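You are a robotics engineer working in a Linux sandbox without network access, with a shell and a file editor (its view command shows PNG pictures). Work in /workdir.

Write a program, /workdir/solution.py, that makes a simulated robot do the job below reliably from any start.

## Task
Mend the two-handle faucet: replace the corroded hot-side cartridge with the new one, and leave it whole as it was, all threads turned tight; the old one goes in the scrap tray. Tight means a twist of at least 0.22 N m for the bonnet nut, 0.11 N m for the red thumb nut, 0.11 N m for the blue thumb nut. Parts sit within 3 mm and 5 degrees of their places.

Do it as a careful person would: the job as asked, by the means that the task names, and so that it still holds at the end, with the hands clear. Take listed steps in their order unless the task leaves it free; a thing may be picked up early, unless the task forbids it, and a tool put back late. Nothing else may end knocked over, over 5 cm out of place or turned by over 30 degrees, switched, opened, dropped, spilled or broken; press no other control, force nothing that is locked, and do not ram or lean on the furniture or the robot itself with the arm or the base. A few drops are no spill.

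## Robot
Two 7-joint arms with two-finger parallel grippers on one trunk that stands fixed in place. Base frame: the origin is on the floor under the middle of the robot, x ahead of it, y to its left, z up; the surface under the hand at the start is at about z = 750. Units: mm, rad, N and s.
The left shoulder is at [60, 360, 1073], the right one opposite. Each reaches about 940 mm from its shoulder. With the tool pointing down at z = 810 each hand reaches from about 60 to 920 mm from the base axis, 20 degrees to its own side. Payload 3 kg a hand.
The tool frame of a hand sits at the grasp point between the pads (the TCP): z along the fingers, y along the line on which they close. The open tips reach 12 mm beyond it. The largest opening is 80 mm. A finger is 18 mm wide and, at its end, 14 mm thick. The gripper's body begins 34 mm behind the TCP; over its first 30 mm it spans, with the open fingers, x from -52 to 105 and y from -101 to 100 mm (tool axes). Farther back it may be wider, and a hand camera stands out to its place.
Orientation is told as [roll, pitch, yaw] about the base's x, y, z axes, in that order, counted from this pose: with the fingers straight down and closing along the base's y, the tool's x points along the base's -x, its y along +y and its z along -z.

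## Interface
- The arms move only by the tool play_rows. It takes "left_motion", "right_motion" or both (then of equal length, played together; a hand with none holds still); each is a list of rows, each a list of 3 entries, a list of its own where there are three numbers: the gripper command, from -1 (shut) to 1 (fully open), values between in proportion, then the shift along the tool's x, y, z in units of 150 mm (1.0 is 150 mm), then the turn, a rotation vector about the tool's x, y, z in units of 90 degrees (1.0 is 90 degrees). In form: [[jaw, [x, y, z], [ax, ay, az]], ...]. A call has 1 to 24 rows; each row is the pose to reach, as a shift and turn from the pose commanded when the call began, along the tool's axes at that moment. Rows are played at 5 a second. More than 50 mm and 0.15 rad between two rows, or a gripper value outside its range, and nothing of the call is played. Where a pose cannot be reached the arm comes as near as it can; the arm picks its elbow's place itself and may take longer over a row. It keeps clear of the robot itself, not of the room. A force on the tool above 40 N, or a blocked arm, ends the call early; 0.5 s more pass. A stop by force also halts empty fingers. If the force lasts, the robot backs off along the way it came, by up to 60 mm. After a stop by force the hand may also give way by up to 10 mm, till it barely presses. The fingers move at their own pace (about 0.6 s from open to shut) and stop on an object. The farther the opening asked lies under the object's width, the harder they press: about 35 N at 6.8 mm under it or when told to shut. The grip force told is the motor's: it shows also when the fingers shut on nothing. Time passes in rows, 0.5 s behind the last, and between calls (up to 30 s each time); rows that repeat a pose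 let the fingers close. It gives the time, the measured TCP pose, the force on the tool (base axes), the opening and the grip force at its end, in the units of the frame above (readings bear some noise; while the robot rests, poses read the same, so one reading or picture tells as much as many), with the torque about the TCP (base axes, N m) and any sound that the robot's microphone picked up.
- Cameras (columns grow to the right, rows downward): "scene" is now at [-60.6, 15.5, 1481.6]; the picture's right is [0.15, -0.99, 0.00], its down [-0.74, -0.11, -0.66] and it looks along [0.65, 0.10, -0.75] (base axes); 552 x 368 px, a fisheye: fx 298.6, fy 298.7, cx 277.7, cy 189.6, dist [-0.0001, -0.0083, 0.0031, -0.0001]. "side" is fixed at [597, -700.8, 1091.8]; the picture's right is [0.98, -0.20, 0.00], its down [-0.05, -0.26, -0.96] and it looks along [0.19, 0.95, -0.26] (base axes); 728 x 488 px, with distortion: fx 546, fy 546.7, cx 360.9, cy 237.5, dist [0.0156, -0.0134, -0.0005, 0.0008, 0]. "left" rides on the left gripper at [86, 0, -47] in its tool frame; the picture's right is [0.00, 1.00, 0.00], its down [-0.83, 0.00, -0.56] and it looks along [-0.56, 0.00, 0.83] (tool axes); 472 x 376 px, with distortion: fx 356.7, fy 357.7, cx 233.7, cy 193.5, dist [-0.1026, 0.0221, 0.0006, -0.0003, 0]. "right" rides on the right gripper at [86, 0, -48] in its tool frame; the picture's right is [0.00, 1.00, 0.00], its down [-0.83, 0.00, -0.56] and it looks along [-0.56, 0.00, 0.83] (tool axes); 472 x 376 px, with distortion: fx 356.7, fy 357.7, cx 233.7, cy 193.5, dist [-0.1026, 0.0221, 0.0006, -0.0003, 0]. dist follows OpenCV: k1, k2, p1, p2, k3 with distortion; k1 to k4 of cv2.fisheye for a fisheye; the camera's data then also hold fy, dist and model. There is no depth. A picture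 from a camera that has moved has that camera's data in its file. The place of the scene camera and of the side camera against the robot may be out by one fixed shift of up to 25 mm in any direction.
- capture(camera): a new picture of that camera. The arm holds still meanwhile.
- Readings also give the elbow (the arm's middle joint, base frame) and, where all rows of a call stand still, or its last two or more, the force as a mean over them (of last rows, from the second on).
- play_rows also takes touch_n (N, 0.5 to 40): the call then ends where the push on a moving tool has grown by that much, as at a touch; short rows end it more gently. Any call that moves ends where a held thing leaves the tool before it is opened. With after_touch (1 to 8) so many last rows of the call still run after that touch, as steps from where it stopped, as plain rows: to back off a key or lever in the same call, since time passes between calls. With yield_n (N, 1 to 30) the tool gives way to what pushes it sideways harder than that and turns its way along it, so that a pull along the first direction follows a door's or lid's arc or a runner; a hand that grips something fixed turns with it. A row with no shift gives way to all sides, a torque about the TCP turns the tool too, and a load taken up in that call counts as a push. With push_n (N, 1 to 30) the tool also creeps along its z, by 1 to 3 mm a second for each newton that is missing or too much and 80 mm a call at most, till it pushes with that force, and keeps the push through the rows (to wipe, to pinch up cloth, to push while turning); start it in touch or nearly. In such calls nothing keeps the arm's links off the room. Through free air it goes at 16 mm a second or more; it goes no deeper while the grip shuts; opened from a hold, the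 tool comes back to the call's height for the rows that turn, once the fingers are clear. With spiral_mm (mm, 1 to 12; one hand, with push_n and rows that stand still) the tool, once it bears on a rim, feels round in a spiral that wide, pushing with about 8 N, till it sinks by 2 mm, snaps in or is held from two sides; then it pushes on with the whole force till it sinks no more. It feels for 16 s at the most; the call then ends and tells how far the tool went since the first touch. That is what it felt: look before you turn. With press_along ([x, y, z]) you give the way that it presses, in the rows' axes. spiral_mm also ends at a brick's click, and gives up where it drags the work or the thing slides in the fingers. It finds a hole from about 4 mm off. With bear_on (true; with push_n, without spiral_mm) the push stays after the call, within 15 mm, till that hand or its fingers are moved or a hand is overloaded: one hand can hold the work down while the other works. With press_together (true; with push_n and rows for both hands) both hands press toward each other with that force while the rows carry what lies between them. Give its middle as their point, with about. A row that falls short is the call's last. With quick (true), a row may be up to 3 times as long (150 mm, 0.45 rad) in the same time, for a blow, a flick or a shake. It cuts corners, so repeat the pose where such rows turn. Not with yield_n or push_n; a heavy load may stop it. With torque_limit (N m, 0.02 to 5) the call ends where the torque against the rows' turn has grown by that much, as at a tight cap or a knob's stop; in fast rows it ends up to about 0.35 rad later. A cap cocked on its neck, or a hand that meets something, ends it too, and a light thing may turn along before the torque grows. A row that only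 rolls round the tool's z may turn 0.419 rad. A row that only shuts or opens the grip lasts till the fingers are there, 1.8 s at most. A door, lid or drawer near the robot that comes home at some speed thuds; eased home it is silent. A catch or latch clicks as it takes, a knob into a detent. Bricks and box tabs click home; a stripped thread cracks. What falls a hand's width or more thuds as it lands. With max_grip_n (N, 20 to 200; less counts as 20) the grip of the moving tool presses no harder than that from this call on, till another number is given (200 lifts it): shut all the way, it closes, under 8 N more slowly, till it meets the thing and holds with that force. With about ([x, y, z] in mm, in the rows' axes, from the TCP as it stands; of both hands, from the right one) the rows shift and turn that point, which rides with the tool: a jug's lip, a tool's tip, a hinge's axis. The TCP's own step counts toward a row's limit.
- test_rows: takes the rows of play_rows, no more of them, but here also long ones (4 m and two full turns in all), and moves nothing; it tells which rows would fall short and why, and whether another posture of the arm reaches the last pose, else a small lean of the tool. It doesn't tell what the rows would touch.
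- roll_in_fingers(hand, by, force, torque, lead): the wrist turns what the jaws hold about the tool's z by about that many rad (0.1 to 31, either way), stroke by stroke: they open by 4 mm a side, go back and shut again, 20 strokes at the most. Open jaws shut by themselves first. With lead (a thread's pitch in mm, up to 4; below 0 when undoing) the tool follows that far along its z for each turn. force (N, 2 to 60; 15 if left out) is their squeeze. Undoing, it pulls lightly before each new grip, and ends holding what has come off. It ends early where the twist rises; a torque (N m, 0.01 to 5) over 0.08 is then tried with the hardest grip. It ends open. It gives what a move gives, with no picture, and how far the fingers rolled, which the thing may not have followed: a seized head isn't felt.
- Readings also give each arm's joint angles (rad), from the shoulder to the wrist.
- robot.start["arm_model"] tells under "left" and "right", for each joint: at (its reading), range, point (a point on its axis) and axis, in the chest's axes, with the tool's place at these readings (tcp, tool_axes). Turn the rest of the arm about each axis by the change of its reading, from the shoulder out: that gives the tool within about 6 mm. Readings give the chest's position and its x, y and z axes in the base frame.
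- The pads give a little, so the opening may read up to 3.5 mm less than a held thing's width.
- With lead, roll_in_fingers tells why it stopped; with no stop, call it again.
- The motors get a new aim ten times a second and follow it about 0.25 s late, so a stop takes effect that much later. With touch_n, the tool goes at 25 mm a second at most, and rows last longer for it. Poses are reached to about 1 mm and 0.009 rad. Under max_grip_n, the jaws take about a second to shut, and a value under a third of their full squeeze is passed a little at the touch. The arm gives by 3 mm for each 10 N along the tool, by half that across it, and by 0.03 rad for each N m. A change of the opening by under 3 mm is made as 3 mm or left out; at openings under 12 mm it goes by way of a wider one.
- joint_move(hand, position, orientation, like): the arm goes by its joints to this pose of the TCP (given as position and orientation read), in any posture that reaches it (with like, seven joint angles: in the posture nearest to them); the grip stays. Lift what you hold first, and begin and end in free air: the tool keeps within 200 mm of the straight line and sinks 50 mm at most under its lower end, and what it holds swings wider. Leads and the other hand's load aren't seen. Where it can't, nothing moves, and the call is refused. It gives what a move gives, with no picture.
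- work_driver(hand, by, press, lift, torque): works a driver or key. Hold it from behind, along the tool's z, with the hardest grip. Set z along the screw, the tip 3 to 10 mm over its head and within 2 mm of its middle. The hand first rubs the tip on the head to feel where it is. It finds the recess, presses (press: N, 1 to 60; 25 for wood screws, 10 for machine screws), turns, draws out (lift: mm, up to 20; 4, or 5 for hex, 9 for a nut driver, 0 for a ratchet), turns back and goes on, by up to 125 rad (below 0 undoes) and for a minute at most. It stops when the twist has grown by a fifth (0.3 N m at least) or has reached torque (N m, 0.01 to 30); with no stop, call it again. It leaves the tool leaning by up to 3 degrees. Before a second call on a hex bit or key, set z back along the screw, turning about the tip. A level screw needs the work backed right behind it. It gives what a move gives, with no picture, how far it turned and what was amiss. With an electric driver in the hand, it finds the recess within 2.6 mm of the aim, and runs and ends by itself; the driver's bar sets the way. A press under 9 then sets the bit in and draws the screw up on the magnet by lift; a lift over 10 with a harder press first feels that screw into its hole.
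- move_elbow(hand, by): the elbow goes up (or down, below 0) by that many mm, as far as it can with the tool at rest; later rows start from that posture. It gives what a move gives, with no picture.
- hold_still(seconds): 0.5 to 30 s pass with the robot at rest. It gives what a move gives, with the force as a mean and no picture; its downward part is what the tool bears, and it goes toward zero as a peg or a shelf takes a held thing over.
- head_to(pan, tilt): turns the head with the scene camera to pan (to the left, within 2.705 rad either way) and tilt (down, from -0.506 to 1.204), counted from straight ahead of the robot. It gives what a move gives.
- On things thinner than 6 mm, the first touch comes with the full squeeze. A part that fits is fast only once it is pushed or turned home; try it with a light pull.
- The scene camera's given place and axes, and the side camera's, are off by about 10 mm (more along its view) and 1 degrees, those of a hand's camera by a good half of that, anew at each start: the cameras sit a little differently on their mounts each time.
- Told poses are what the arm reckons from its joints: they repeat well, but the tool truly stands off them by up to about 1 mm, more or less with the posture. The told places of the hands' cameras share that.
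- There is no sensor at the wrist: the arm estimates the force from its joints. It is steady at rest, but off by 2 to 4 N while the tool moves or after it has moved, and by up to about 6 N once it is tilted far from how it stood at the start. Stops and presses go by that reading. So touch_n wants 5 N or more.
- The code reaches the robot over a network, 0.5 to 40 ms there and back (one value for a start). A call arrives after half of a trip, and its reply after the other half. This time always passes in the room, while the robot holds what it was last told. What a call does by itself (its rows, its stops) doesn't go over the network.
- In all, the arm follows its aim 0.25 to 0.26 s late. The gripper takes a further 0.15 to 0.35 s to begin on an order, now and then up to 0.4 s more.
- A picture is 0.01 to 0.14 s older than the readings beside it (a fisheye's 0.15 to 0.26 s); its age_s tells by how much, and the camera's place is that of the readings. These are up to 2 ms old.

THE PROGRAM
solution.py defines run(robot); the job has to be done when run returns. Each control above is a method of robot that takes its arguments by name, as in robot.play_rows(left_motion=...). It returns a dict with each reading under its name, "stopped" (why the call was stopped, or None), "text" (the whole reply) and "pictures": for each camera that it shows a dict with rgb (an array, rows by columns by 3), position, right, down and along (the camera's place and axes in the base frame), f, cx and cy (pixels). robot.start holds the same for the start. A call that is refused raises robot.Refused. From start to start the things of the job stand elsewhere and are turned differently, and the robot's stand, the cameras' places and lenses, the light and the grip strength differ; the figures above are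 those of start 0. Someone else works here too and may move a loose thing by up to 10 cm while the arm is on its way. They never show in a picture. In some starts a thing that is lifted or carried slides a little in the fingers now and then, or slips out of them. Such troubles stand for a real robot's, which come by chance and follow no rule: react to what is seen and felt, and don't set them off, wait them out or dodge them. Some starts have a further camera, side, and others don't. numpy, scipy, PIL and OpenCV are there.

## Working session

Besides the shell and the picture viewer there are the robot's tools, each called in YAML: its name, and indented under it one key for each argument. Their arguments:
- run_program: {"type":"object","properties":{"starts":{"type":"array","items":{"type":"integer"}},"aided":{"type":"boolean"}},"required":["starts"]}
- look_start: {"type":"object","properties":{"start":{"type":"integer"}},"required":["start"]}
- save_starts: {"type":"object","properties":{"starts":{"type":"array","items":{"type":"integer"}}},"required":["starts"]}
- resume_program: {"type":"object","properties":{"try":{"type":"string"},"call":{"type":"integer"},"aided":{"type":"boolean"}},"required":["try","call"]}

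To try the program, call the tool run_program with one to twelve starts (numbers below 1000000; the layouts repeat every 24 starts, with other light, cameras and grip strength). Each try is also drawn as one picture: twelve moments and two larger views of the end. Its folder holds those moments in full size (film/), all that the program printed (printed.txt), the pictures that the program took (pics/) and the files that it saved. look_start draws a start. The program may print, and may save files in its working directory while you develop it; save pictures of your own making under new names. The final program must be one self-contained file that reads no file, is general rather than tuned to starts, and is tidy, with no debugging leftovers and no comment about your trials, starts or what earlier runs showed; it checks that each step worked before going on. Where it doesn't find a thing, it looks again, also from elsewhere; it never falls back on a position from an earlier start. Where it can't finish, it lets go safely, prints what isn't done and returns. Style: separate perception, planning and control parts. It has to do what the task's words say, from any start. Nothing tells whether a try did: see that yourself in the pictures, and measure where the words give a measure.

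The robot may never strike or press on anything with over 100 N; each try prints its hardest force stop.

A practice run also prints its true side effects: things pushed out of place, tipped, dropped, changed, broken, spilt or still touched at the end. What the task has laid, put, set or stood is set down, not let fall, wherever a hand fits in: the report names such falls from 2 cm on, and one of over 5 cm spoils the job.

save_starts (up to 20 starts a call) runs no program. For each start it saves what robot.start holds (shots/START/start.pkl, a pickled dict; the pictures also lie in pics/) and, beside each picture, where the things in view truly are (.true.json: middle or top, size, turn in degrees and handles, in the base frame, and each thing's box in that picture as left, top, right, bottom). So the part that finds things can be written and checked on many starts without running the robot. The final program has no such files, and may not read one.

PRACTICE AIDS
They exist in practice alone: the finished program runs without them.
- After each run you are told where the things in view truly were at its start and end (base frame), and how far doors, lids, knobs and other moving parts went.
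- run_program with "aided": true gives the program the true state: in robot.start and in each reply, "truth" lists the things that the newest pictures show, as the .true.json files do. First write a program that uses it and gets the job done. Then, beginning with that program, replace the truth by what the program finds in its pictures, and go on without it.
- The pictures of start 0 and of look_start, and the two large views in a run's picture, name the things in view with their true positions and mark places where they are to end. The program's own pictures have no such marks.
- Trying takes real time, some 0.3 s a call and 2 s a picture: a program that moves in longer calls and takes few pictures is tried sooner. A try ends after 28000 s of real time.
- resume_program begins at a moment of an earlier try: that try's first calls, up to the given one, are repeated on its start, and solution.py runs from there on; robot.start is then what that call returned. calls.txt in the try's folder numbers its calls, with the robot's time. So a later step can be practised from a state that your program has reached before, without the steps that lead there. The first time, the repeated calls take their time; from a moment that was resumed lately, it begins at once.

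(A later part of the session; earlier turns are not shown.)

View /workdir/pics/m.png

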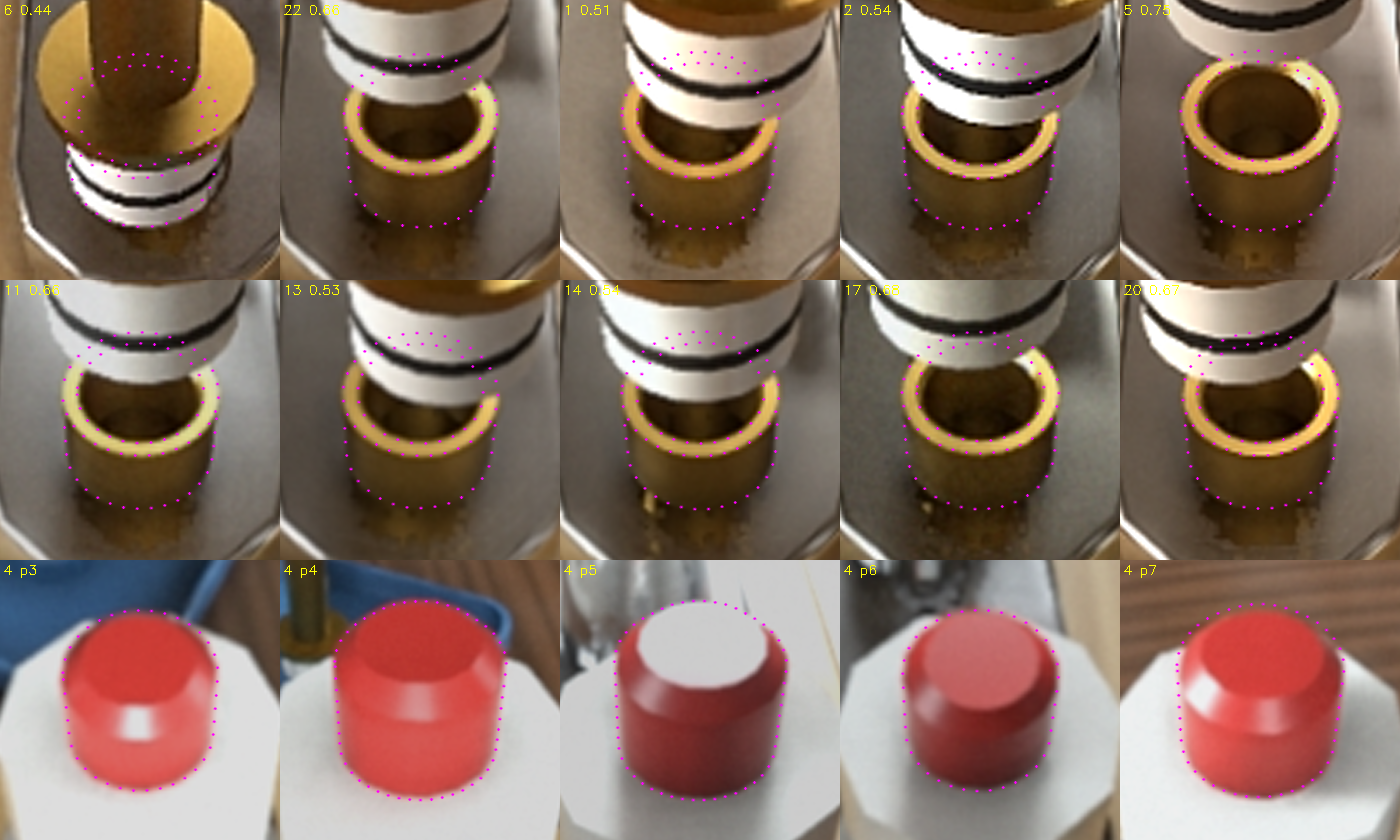

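```bash
cd /workdir && wc -l src/* && cat src/1_model.py src/2_perception.py
```

```text
  118 src/1_model.py
  237 src/2_perception.py
  145 src/3_planning.py
  171 src/4_control.py
  362 src/5_job.py
 1033 total
"""Replaces the hot-side cartridge of a two-handle faucet.

Lengths are in mm and angles in degrees, in the robot's base frame, unless a name says otherwise.
"""
from dataclasses import dataclass, replace

import cv2
import numpy as np
from scipy.optimize import least_squares
from scipy.spatial.transform import Rotation

UP = np.array([0.0, 0.0, 1.0])


class Trouble(Exception):
    """A step has not worked."""


class Dropped(Trouble):
    """The part has left the fingers."""


# ======================================================================================
# The faucet and its parts
# ======================================================================================

ROUGH_TABLE_HEIGHT = 750.0
FAUCET_HEIGHT = 133.0
HANDLES_APART = 204.0
STEM_SHOULDER, STEM_TIP = 110.0, 123.5      # over the table, with the cartridge fitted
SOCKET_RIM = 68.5


@dataclass(frozen=True)
class Shape:
    """An upright round thing: convex pieces from the top down, each made of (radius, height)."""
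    pieces: tuple
    colour: str = ""

    @property
    def height(self):
        return max(z for piece in self.pieces for _, z in piece)

    @property
    def radius(self):
        return max(r for piece in self.pieces for r, _ in piece)


@dataclass(frozen=True)
class Part:
    name: str
    shape: Shape            # standing by itself
    fitted: Shape           # as the topmost part on the faucet
    level: float            # of its foot over the table, when fitted
    grip: float             # where the fingers take it, over its foot
    width: float            # between the pads
    tilt: float = 0.0       # of the hand, so that the palm clears the stem
    pitch: float = 0.0
    turns: float = 0.0

    @property
    def opening(self):
        return self.width + 15


@dataclass(frozen=True)
class Vessel:
    name: str
    colour: str
    side: float
    floor: float
    rim: float


def stem(level, hidden):
    """The stem's pieces for a part whose foot is at `level` and which hides `hidden` mm of it."""
    shoulder, tip = STEM_SHOULDER - level, STEM_TIP - level
    thread = ((2.9, max(hidden, shoulder)), (2.9, tip))
    shank = ((5.9, hidden), (5.9, shoulder - 1.4), (4.5, shoulder))
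    return (thread, shank) if hidden < shoulder else (thread,)


def circle(radius, height):
    return ((radius, height),)


def cylinder(radius, low, high):
    return ((radius, low), (radius, high))


def thumb_nut(colour):
    shape = Shape((cylinder(10.7, 0.0, 14.3) + circle(8.05, 17.0),), colour)
    return Part(f"{colour} thumb nut", shape, shape, 116.0, 14.0, 21.1, pitch=1.0, turns=3.0)


def cartridge(name, colour):
    shape = Shape(stem(52.0, 19.4) + (cylinder(12.0, 18.5, 19.4),), colour)
    return Part(name, shape, shape, 52.0, 48.0, 11.3)


RED_NUT, BLUE_NUT = thumb_nut("red"), thumb_nut("blue")
OLD_CARTRIDGE, NEW_CARTRIDGE = cartridge("old cartridge", "green"), cartridge("new cartridge", "brass")
HANDLE = Part("handle",
              Shape((circle(3.7, 26.5), cylinder(21.6, 0.0, 26.5)), "white"),
              Shape(stem(89.0, 26.5) + (cylinder(21.6, 0.0, 26.5),), "white"),
              89.0, 21.0, 42.8)
COVER = Part("trim cover",
             Shape((circle(6.7, 33.3), circle(18.9, 33.3), circle(24.4, 27.5))),
             Shape(stem(52.0, 33.3) + (circle(18.9, 33.3), circle(24.4, 27.5))),
             52.0, 22.0, 48.5, tilt=40.0)
BONNET = Part("bonnet nut",
              Shape((circle(6.2, 18.0), cylinder(17.5, 0.0, 18.0)), "brass"),
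              Shape(stem(58.0, 18.0) + (cylinder(17.5, 0.0, 18.0),), "brass"),
              58.0, 13.5, 35.0, tilt=40.0, pitch=1.5, turns=3.0)
SOCKET_SHAPE = Shape((circle(11.1, 16.5), circle(13.7, 16.5), cylinder(13.7, 0.0, 16.5)), "brass")
SOCKET = Part("socket", SOCKET_SHAPE, SOCKET_SHAPE, 52.0, 0.0, 0.0)
DISH = Vessel("spares dish", "blue", 100.0, 4.0, 14.0)
TRAY = Vessel("scrap tray", "red", 130.0, 4.0, 22.0)


# ======================================================================================
# Perception
# ======================================================================================

COLOURS = {
    "red": lambda r, g, b, mid: (r > 1.8 * g) & (r > 1.8 * b) & (g < 1.3 * b),
    "blue": lambda r, g, b, mid: (b > 1.35 * r) & (b > 1.1 * g),
    "green": lambda r, g, b, mid: (g > 1.15 * r) & (g > b),
    "brass": lambda r, g, b, mid: (g > 1.5 * b) & (r < 1.6 * g) & (r > 0.9 * g),
    "white": lambda r, g, b, mid: (r < 1.3 * b) & (b < 1.2 * r) & (g > 1.15 * mid),
}


class View:
    """A picture of a hand camera. `mount` is the camera's error: a shift and a turn (rad)."""

    def __init__(self, picture, mount):
        self.picture = picture
        self.focal = np.array([picture["f"], picture.get("fy", picture["f"])])
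        self.middle = np.array([picture["cx"], picture["cy"]])
        self.dist = np.asarray(picture.get("dist", np.zeros(5)), float)
        self.set_mount(mount)

        self.rgb = cv2.GaussianBlur(picture["rgb"].astype(np.float32), (0, 0), 0.8)
        red, green, blue = np.moveaxis(self.rgb, 2, 0)
        self.mid = float(np.median(green))
        self.tones = np.dstack([(red + green + blue) / 6, red - green, green - blue])
        soft = cv2.GaussianBlur(self.tones, (0, 0), 0.9)
        du, dv = (cv2.Sobel(soft, cv2.CV_32F, *order) / 8 for order in ((1, 0), (0, 1)))
        self.edges = np.dstack([(du * du).sum(2), (du * dv).sum(2), (dv * dv).sum(2)])
        self.grain = 3 * float(np.median(self.edges[..., 0] + self.edges[..., 2]))

    def set_mount(self, mount):
        told = np.column_stack([self.picture[axis] for axis in ("right", "down", "along")])
        self.place = self.picture["position"] + told @ mount[:3]
        self.axes = told @ Rotation.from_rotvec(mount[3:]).as_matrix()

    def project(self, points):
        local = (points - self.place) @ self.axes
        x, y = np.moveaxis(local[..., :2] / np.maximum(local[..., 2:], 1.0), -1, 0)
        k1, k2, p1, p2, k3 = self.dist
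        rr = np.minimum(x * x + y * y, 1.5)
        gain = 1 + rr * (k1 + rr * (k2 + rr * k3))
        u = x * gain + 2 * p1 * x * y + p2 * (rr + 2 * x * x)
        v = y * gain + p1 * (rr + 2 * y * y) + 2 * p2 * x * y
        return np.stack([u, v], -1) * self.focal + self.middle

    def on_level(self, pixels, z):
        """Where the rays through the pixels meet the level plane at height z."""
        flat = (np.reshape(pixels, (-1, 1, 2)) - self.middle) / self.focal
        flat = cv2.undistortPoints(flat, np.eye(3), self.dist)[:, 0]
        rays = np.column_stack([flat, np.ones(len(flat))]) @ self.axes.T
        return self.place + rays * ((z - self.place[2]) / np.minimum(rays[:, 2], -1e-3))[:, None]

    def shows(self, pixels):
        rows, columns = self.rgb.shape[:2]
        return np.all((pixels >= 2) & (pixels < (columns - 3, rows - 3)), axis=-1)

    def mask(self, colour):
        return COLOURS[colour](*np.moveaxis(self.rgb + 3, 2, 0), self.mid)


def sample(image, pixels):
    u, v = np.moveaxis(pixels.astype(np.float32), -1, 0)
    return cv2.remap(image, u, v, cv2.INTER_LINEAR, borderMode=cv2.BORDER_REPLICATE)


def ring(radius, height, count=72):
    angle = np.arange(count) * 2 * np.pi / count
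    return np.column_stack([radius * np.cos(angle), radius * np.sin(angle), np.full(count, height)])


def outline(view, shape, foot, spacing=2.0):
    """Points (from the foot) on the shape's visible edges, and the edges' normals in the picture."""
    points, normals, nearer = [], [], []
    for piece in shape.pieces:
        corners = np.vstack([ring(*level) for level in piece])
        pixels = view.project(foot + corners)
        hull = cv2.convexHull(pixels.astype(np.float32), returnPoints=False)[:, 0]
        hull = np.append(hull, hull[0])
        run = np.append(0, np.cumsum(np.linalg.norm(np.diff(pixels[hull], axis=0), axis=1)))
        marks = np.linspace(0, run[-1], int(np.clip(run[-1] / spacing, 12, 400)), endpoint=False)
        own = np.column_stack([np.interp(marks, run, corners[hull, k]) for k in range(3)])
        line = view.project(foot + own).astype(np.float32)
        along = np.roll(line, -1, 0) - np.roll(line, 1, 0)
        free = [all(cv2.pointPolygonTest(other, tuple(p), True) < -1 for other in nearer) for p in line]
        points.append(own[free])
        normals.append((along[:, ::-1] * (1, -1) / (np.hypot(*along.T)[:, None] + 1e-6))[free])
        nearer.append(line)
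    return np.vstack(points), np.vstack(normals)


def edge_support(view, points, normals, feet):
    """For each foot, the share of the outline that lies along edges of the picture."""
    pixels = view.project(feet[:, None] + points)
    uu, uv, vv = np.moveaxis(sample(view.edges, pixels), -1, 0)
    nu, nv = normals.T
    across = uu * nu * nu + 2 * uv * nu * nv + vv * nv * nv
    along = uu + vv - across
    return np.mean(view.shows(pixels) * across / (across + 4 * along + view.grain), axis=1)


def colour_share(view, shape, foot):
    """The share of the shape's image that has the shape's colour."""
    if not shape.colour:
        return 1.0
    inside = np.zeros(view.rgb.shape[:2], np.uint8)
    for piece in shape.pieces:
        pixels = view.project(foot + np.vstack([ring(*level, 24) for level in piece]))
        cv2.fillConvexPoly(inside, cv2.convexHull(np.round(pixels).astype(np.int32)), 1)
    return float(view.mask(shape.colour)[inside > 0].mean()) if inside.any() else 0.0


def edge_errors(view, shape, foot, reach):
    """Pairs the outline with the edges within `reach` pixels; gives their distances for any foot."""
    points, normals = outline(view, shape, foot)
    pixels = view.project(foot + points)
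    steps = np.arange(-reach - 0.5, reach + 0.75, 0.25)
    tones = sample(view.tones, pixels[:, None] + steps[:, None] * normals[:, None])
    slope = np.linalg.norm(tones[:, 4:] - tones[:, :-4], axis=2)
    peak = slope.max(1)
    crest = np.maximum(slope - 0.7 * peak[:, None], 0) + 1e-9
    edges = pixels + (crest @ steps[2:-2] / crest.sum(1))[:, None] * normals
    weight = view.shows(pixels) * peak ** 2 / (peak ** 2 + 4 * view.grain)
    return lambda moved: weight * np.sum((view.project(moved + points) - edges) * normals, axis=1)


def refine(view, shape, foot):
    for reach in (3, 2):
        errors = edge_errors(view, shape, foot, reach)
        xy = least_squares(lambda xy: np.append(errors(np.append(xy, foot[2])), 0.1 * (xy - foot[:2])),
                           foot[:2], loss="soft_l1", f_scale=0.5).x
        foot = np.append(xy, foot[2])
    return foot


def best_match(view, shape, guess, span):
    """The best place within `span` of the guess for the shape's foot, and its edge support."""
    tiles = int(np.ceil(span / 20))
    half = span / tiles
    middles = (np.arange(tiles) * 2 + 1) * half - span
    candidates = []
    for middle in (guess + (x, y, 0) for x in middles for y in middles):
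        corners = middle + shape.height / 2 * UP + ring(1.4 * half, 0.0, 8)
        if not view.shows(view.project(np.vstack([corners, corners.mean(0)]))).any():
            continue
        step = 1.5 * np.linalg.norm(middle + shape.height * UP - view.place) / view.focal[0]
        offsets = np.linspace(-half, half, int(2 * half / step) + 2)
        feet = middle + np.array([(x, y, 0) for x in offsets for y in offsets])
        support = edge_support(view, *outline(view, shape, middle, 4.0), feet)
        candidates.append((support.max(), feet[support.argmax()]))
    best = (guess, 0.0)
    for _, foot in sorted(candidates, key=lambda candidate: -candidate[0])[:8]:
        if colour_share(view, shape, foot) > 0.2:
            foot = refine(view, shape, foot)
            support = edge_support(view, *outline(view, shape, foot), foot[None])[0]
            best = max(best, (foot, support), key=lambda match: match[1])
    return best


def blobs(view, colour):
    """The convex outlines of the patches that have this colour, the largest first."""
    mask = cv2.morphologyEx(view.mask(colour).astype(np.uint8), cv2.MORPH_OPEN, np.ones((3, 3)))
    contours = cv2.findContours(mask, cv2.RETR_EXTERNAL, cv2.CHAIN_APPROX_SIMPLE)[0]
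    hulls = sorted(map(cv2.convexHull, contours), key=cv2.contourArea, reverse=True)
    return [hull[:, 0].astype(np.float32) for hull in hulls if cv2.contourArea(hull) > 30]


def spot_thumb_nut(view, nut, table):
    """The foot of a thumb nut that sits on a handle anywhere in the view, or None."""
    rise = nut.level - HANDLE.level
    cap = tuple(tuple((r, z + rise) for r, z in piece) for piece in nut.shape.pieces)
    capped_handle = Shape(cap + HANDLE.shape.pieces[-1:])
    found = [(None, 0.55)]
    for hull in blobs(view, nut.shape.colour):
        centre = view.on_level(cv2.minEnclosingCircle(hull)[0], table + nut.level + 8)[0]
        area = cv2.contourArea(hull) * (np.linalg.norm(centre - view.place) / view.focal[0]) ** 2
        if 100 < area < 1000:
            foot, _ = best_match(view, nut.shape, centre - 8 * UP, 8)
            found.append((foot, best_match(view, capped_handle, foot - rise * UP, 3)[1]))
    return max(found, key=lambda match: match[1])[0]


def spot_vessel(view, vessel, table):
    """The middle of the vessel's floor (or None), and whether all of the vessel is in view."""
    for hull in blobs(view, vessel.colour):
        rim = view.on_level(hull, table + vessel.rim)[:, :2].astype(np.float32)
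        middle, sides, _ = cv2.minAreaRect(rim)
        if min(sides) > 0.4 * vessel.side and 0.7 * vessel.side < max(sides) < 1.4 * vessel.side:
            whole = min(sides) > 0.9 * vessel.side and max(sides) < 1.25 * vessel.side
            return np.append(middle, table + vessel.floor), whole
    return None, False


class Calibration:
    """Finds the error of a hand camera's mount, and an upright thing's foot, from several views."""
    MOUNT_SPREAD = np.array([6.0, 6.0, 6.0, 0.01, 0.01, 0.01])

    def __init__(self, shape, foot):
        self.shape, self.foot, self.mount = shape, foot, np.zeros(6)
        self.sightings = []

    def add(self, view):
        """Looks for the thing in a further view, and takes the view in if it is there."""
        foot, support = best_match(view, self.shape, self.foot, 30 if len(self.sightings) < 3 else 10)
        if support < 0.3:
            return False
        middle = self.shape.height / 2 * UP
        self.sightings.append((view, view.project(foot + middle)))
        self._solve(lambda foot: [2 * (view.project(foot + middle) - pixel) for view, pixel in self.sightings])
        return True

    def finish(self, foot_height):
        """Fits the outline in all views, the foot's height being known. Gives the misfit in pixels."""
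        rise = foot_height - self.foot[2]
        self.foot = self.foot + rise * UP
        told = self.sightings[0][0].axes
        self.mount = self.mount + np.append(rise * UP @ told, np.zeros(3))
        for reach in (4, 3, 2):
            for view, _ in self.sightings:
                view.set_mount(self.mount)
            errors = [edge_errors(view, self.shape, self.foot, reach) for view, _ in self.sightings]
            self._solve(lambda foot: [0.5 * error(foot) for error in errors])
        return max(np.median(np.abs(error(self.foot))) for error in errors)

    def _solve(self, errors):
        def residuals(x):
            for view, _ in self.sightings:
                view.set_mount(x[:6])
            return np.concatenate([x[:6] / self.MOUNT_SPREAD, *errors(np.append(x[6:], self.foot[2]))])

        x = least_squares(residuals, np.append(self.mount, self.foot[:2]), loss="soft_l1",
                          x_scale=np.append(self.MOUNT_SPREAD, (5.0, 5.0))).x
        residuals(x)
        self.mount, self.foot = x[:6], np.append(x[6:], self.foot[2])
```

```bash
cd /workdir && cat src/3_planning.py src/4_control.py
```

```text
# ======================================================================================
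# Planning
# ======================================================================================

def heading(yaw):
    return np.array([np.cos(np.radians(yaw)), np.sin(np.radians(yaw)), 0.0])


def bearing(vector):
    return float(np.degrees(np.arctan2(vector[1], vector[0])))


def at_height(point, z):
    return np.array([point[0], point[1], z])


@dataclass(frozen=True)
class Pose:
    """The hand holds, or is about to hold, a part whose axis runs through `point`.

    The hand leans by `tilt` toward `yaw`, its camera on the upper side. The yaw is not wrapped, as
    the wrist cannot go round. `lead` is how far toward `yaw` the part sits off the pads' middle.
    """
    point: np.ndarray
    yaw: float
    tilt: float = 0.0
    lead: float = 0.0

    @property
    def axes(self):
        lean = Rotation.from_euler("yz", [self.tilt, self.yaw], degrees=True)
        return lean.as_matrix() @ np.diag([-1.0, 1.0, -1.0])

    @property
    def tcp(self):
        return self.point - self.lead * heading(self.yaw) - self.tilt / 10 * self.axes[:, 2]

    def moved(self, shift):
        return replace(self, point=self.point + shift)

    def at(self, z):
        return replace(self, point=at_height(self.point, z))

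    def toward(self, other, share):
        return Pose(*(mine + (theirs - mine) * share for mine, theirs in
                      zip(vars(self).values(), vars(other).values())))


def path(start, goal, step):
    """Poses from start to goal, spaced as the rows of a call may be."""
    distance = np.linalg.norm(goal.point - start.point)
    angle = np.hypot(goal.yaw - start.yaw, goal.tilt - start.tilt)
    only_rolls = start.tilt == goal.tilt == 0 and distance < 1.5
    count = int(max(1, np.ceil(distance / step), np.ceil(angle / (23.0 if only_rolls else 8.0))))
    return [start.toward(goal, (k + 1) / count) for k in range(count)]


def viewpoint(target, yaw, tilt, z):
    """The pose at height z from which the camera has the target ahead of the fingers."""
    pose = Pose(at_height(target, z), yaw, tilt)
    camera = pose.tcp + pose.axes @ (86.0, 0.0, -47.0)
    ray = pose.axes @ (-0.62, 0.0, 0.78)
    seen = camera + ray * (target[2] - camera[2]) / ray[2]
    shift = (target - seen) @ heading(yaw)
    return pose.moved((shift if tilt else min(shift, 0.0)) * heading(yaw))


def hand_points(opening):
    """Points on the fingers, the palm, the wrist and the camera, in the tool's frame."""
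    fingers = [(x, side * (opening / 2 + y), z) for x in (-9, 9) for side in (-1, 1)
               for y, z in ((0, 12), (14, 12), (0, -10), (20, -10), (26, -34))]
    palm = [(side * x, y, z) for side in (-1, 1) for y in np.linspace(-101, 101, 15)
            for x, z in ((20, -34), (26, -50), (33, -66), (33, -100))]
    wrist = [(x, y, z) for x, y, _ in ring(48.0, 0.0, 12) for z in (-110, -140, -170)]
    camera = [(x, y, z) for x in (45, 65, 85, 108) for y in (-24, 0, 24) for z in (-28, -70)]
    return np.array(fingers + palm + wrist + camera)


class Bench:
    """What stands where, and where there is room for the hand."""
    ROOM = 8.0

    def __init__(self):
        self.table = ROUGH_TABLE_HEIGHT
        self.hot = None             # the hot side's axis
        self.left = None            # the direction from the cold side to the hot side
        self.places = {}            # the foot of each loose part, the floor of each vessel

    @property
    def front(self):
        return np.cross(UP, self.left)

    @property
    def cold(self):
        return self.hot - HANDLES_APART * self.left

    def seat(self, part):
        return at_height(self.cold if part is BLUE_NUT else self.hot, self.table + part.level)

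    def travel_height(self, part=None):
        """The hand's height at which it, and the part that it holds, pass over everything."""
        return self.table + FAUCET_HEIGHT + 12 + (part.grip if part else 12)

    def obstacles(self, without):
        """Rounded boxes along the faucet: (middle, half length, half depth, rounding, height)."""
        middle = (self.hot + self.cold) / 2
        boxes = [(middle, 150, 55, 0, 52), (middle + 65 * self.front, 0, 75, 22, FAUCET_HEIGHT),
                 (self.cold, 0, 0, 25, FAUCET_HEIGHT), (self.hot, 0, 0, 25, FAUCET_HEIGHT)]
        for thing, place in self.places.items():
            if thing in without:
                continue
            if isinstance(thing, Vessel):
                boxes.append((place, 0, 0, 0.7 * thing.side, thing.rim))
            else:
                boxes.append((place, 0, 0, thing.shape.radius, place[2] - self.table + thing.shape.height))
        return boxes

    def clearance(self, points, without=(), flat=False):
        """How far the points keep from the obstacles; with `flat`, as seen from above."""
        least = np.inf
        for middle, length, depth, rounding, height in self.obstacles(without):
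            apart = np.abs((points - middle) @ np.column_stack([self.left, self.front]))
            aside = np.linalg.norm(np.maximum(apart - (length, depth), 0), axis=1) - rounding
            least = min(least, (aside if flat else np.maximum(aside, points[:, 2] - self.table - height)).min())
        return least

    def room_for_hand(self, part, foot, yaw):
        pose = Pose(foot + part.grip * UP, yaw, part.tilt)
        return self.clearance(pose.tcp + hand_points(part.opening) @ pose.axes.T, without=(part,))

    def grasp_yaw(self, part, foot, liked, low, high):
        """The yaw nearest to the liked one at which the hand has room around the part."""
        yaws = [yaw for yaw in liked + 15 * np.arange(-12, 13) if low <= yaw <= high]
        return max(yaws, key=lambda yaw: (min(self.room_for_hand(part, foot, yaw), self.ROOM), -abs(yaw - liked)))

    def free_spot(self, part, yaw, lefts):
        """The first place on the table in front of the faucet with room for the part and the hand."""
        def room(foot):
            around = self.clearance(foot[None], without=(part,), flat=True) - part.shape.radius
            return min(around - 12, self.room_for_hand(part, foot, yaw), 1.5 * self.ROOM)

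        return max((at_height(self.hot + left * self.left + front * self.front, self.table)
                    for left in lefts for front in (180, 150, 120)), key=room)


# ======================================================================================
# Control
# ======================================================================================

LIGHT_GRIP, FIRM_GRIP = 20.0, 30.0
TOUCH = 6.0


class Arm:
    """One arm with its gripper and its camera."""

    def __init__(self, robot, side):
        self.robot, self.side = robot, side
        self.outward = 1 if side == "left" else -1
        self.shoulder = np.array([60.0, 360.0 * self.outward, 1073.0])
        self.mount = np.zeros(6)
        self.held = None
        self.jaw = 1.0
        self.pose = Pose(np.zeros(3), 0.0)
        self._read(robot.start)
        self._take_up_reading()

    def _read(self, reply):
        self.tcp = np.array(reply[f"{self.side}_position"])
        turn = Rotation.from_euler("xyz", reply[f"{self.side}_orientation"])
        self.axes = turn.as_matrix() @ np.diag([-1.0, 1.0, -1.0])
        self.gap = reply[f"{self.side}_finger_gap"]

    def _take_up_reading(self):
        """Goes on from where the arm is, after it has not gone where it was told."""
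        self.commanded = (self.tcp, self.axes)
        turned = bearing(np.cross(self.axes[:, 1], UP)) - self.pose.yaw
        tilt = np.degrees(np.arcsin(self.axes[2, 0]))
        self.pose = replace(self.pose, yaw=self.pose.yaw + (turned + 180) % 360 - 180,
                            tilt=tilt if tilt > 1 else 0.0)
        self.pose = self.pose.moved(self.tcp - self.pose.tcp)

    @property
    def point(self):
        """Where the pose's point really is."""
        return self.pose.point + self.tcp - self.pose.tcp

    def facing(self, point, roll=0.0):
        """The yaw at which the wrist is rolled outward by that much; it goes from -190 to 115."""
        return bearing(point - self.shoulder) + self.outward * roll

    def yaw_range(self, point):
        return sorted((self.facing(point, -170), self.facing(point, 100)))

    def look(self):
        return View(self.robot.capture(camera=self.side)["pictures"][self.side], self.mount)

    def _play(self, poses, **options):
        """Plays the poses as rows. Gives False if a touch has ended them."""
        for first in range(0, len(poses), 24):
            some = poses[first:first + 24]
            tcp, axes = self.commanded
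            rows = [[self.jaw, ((pose.tcp - tcp) @ axes / 150).tolist(),
                     (Rotation.from_matrix(axes.T @ pose.axes).as_rotvec() / (np.pi / 2)).tolist()]
                    for pose in some]
            reply = self.robot.play_rows(**{f"{self.side}_motion": rows}, **options)
            self._read(reply)
            start, self.pose = self.pose, some[-1]
            self.commanded = (self.pose.tcp, self.pose.axes)
            stopped = reply["stopped"] or ""
            if "touch_n" in options and "as much as was asked" in stopped:
                way = self.commanded[0] - tcp
                share = np.clip((self.tcp - tcp) @ way / (way @ way), 0, 1)
                self.commanded = (tcp + share * way, self.pose.axes)
                self.pose = self.pose.moved(self.commanded[0] - self.pose.tcp)
                return False
            if stopped or "out of reach" in reply["text"]:
                turned = bearing(np.cross(self.axes[:, 1], UP))
                self.pose = min([start, *some], key=lambda pose: np.linalg.norm(pose.tcp - self.tcp)
                                + abs((pose.yaw - turned + 180) % 360 - 180))
                self._take_up_reading()
                self._check_hold(after_stop=True)
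                raise Trouble(stopped or f"the {self.side} arm cannot reach that far")
            self._check_hold()
            if self.jaw > -1:
                self.trim(0.25)
        return True

    def _check_hold(self, after_stop=False):
        if self.held and after_stop:
            self._read(self.robot.hold_still(seconds=1.0))
        if self.held and self.gap < self.held.width - 4:
            part, self.held = self.held, None
            raise Dropped(f"the {part.name} has slipped out of the fingers")

    def go(self, pose, step=40.0):
        self._play(path(self.pose, pose, step))

    def feel(self, pose, force=TOUCH):
        """Goes slowly to the pose. Gives False if it meets something on the way."""
        return self._play(path(self.pose, pose, 2.5), touch_n=force)

    def travel(self, pose, height):
        """Goes up to the height, over, and down to the pose."""
        top = max(height, pose.point[2])
        if self.pose.point[2] < top - 2:
            self.go(self.pose.at(top))
        if self.pose.tilt == 0 and abs(pose.yaw - self.pose.yaw) > 40:
            self.go(replace(self.pose, yaw=pose.yaw))
        self.go(pose.at(top))
        if pose.point[2] < top:
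            self.go(pose)

    def trim(self, share=1.0):
        """In free air: makes up, in the following moves, for how far the hand stands off its aim."""
        tcp, axes = self.commanded
        turn = Rotation.from_matrix(axes.T @ self.axes).as_rotvec()
        self.commanded = (tcp + share * (self.tcp - tcp), axes @ Rotation.from_rotvec(0.25 * turn).as_matrix())

    def set_opening(self, width):
        """The fingers go to this opening during the next move."""
        self.held = None
        self.jaw = float(np.clip(width / 40 - 1, -1, 1))

    def open(self, width):
        self.set_opening(width)
        self._play([self.pose])

    def shut(self, force):
        self.jaw = -1.0
        self._play([self.pose], max_grip_n=force)

    def grip(self, part, force=LIGHT_GRIP):
        """Shuts the fingers. Gives whether they hold something as wide as the part."""
        self.shut(force)
        self.held = part if abs(self.gap - part.width) < 2.2 else None
        return self.held is not None

    def pulls_free(self):
        """Whether the held part follows a light pull upward."""
        start = self.pose
        for _ in range(2):
            before = self.tcp[2]
            self.go(self.pose.moved(3.0 * UP))
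            if self.tcp[2] - before < 1.6:
                self.go(start)
                return False
        return True

    def turn(self, yaw, pitch):
        """Turns the held nut to this yaw, following its thread."""
        self.go(replace(self.pose.moved(pitch * (yaw - self.pose.yaw) / 360 * UP), yaw=yaw))

    def stroke(self, yaw, pitch):
        """Turns the held nut to this yaw. Gives False if the pads slip round it instead.

        The nuts have flats, so the opening swells and shrinks while the pads slip, and only then.
        """
        start = self.pose.yaw
        gaps = []
        for angle in (3, 11, 19, 27) if self.pose.tilt else (4, 14, 24, 34, 44):
            self.turn(start + np.sign(yaw - start) * angle, pitch)
            gaps.append(self.gap)
        follows = np.ptp(gaps) < 0.55
        self.turn(yaw, pitch * follows)
        return follows

    def spiral_in(self):
        """Presses the held part down and feels round for the hole."""
        reply = self.robot.play_rows(**{f"{self.side}_motion": [[self.jaw, [0, 0, 0], [0, 0, 0]]] * 3},
                                     push_n=8, spiral_mm=4, press_along=(-UP @ self.axes).tolist())
        self._read(reply)
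        self._take_up_reading()
        self._check_hold()
```

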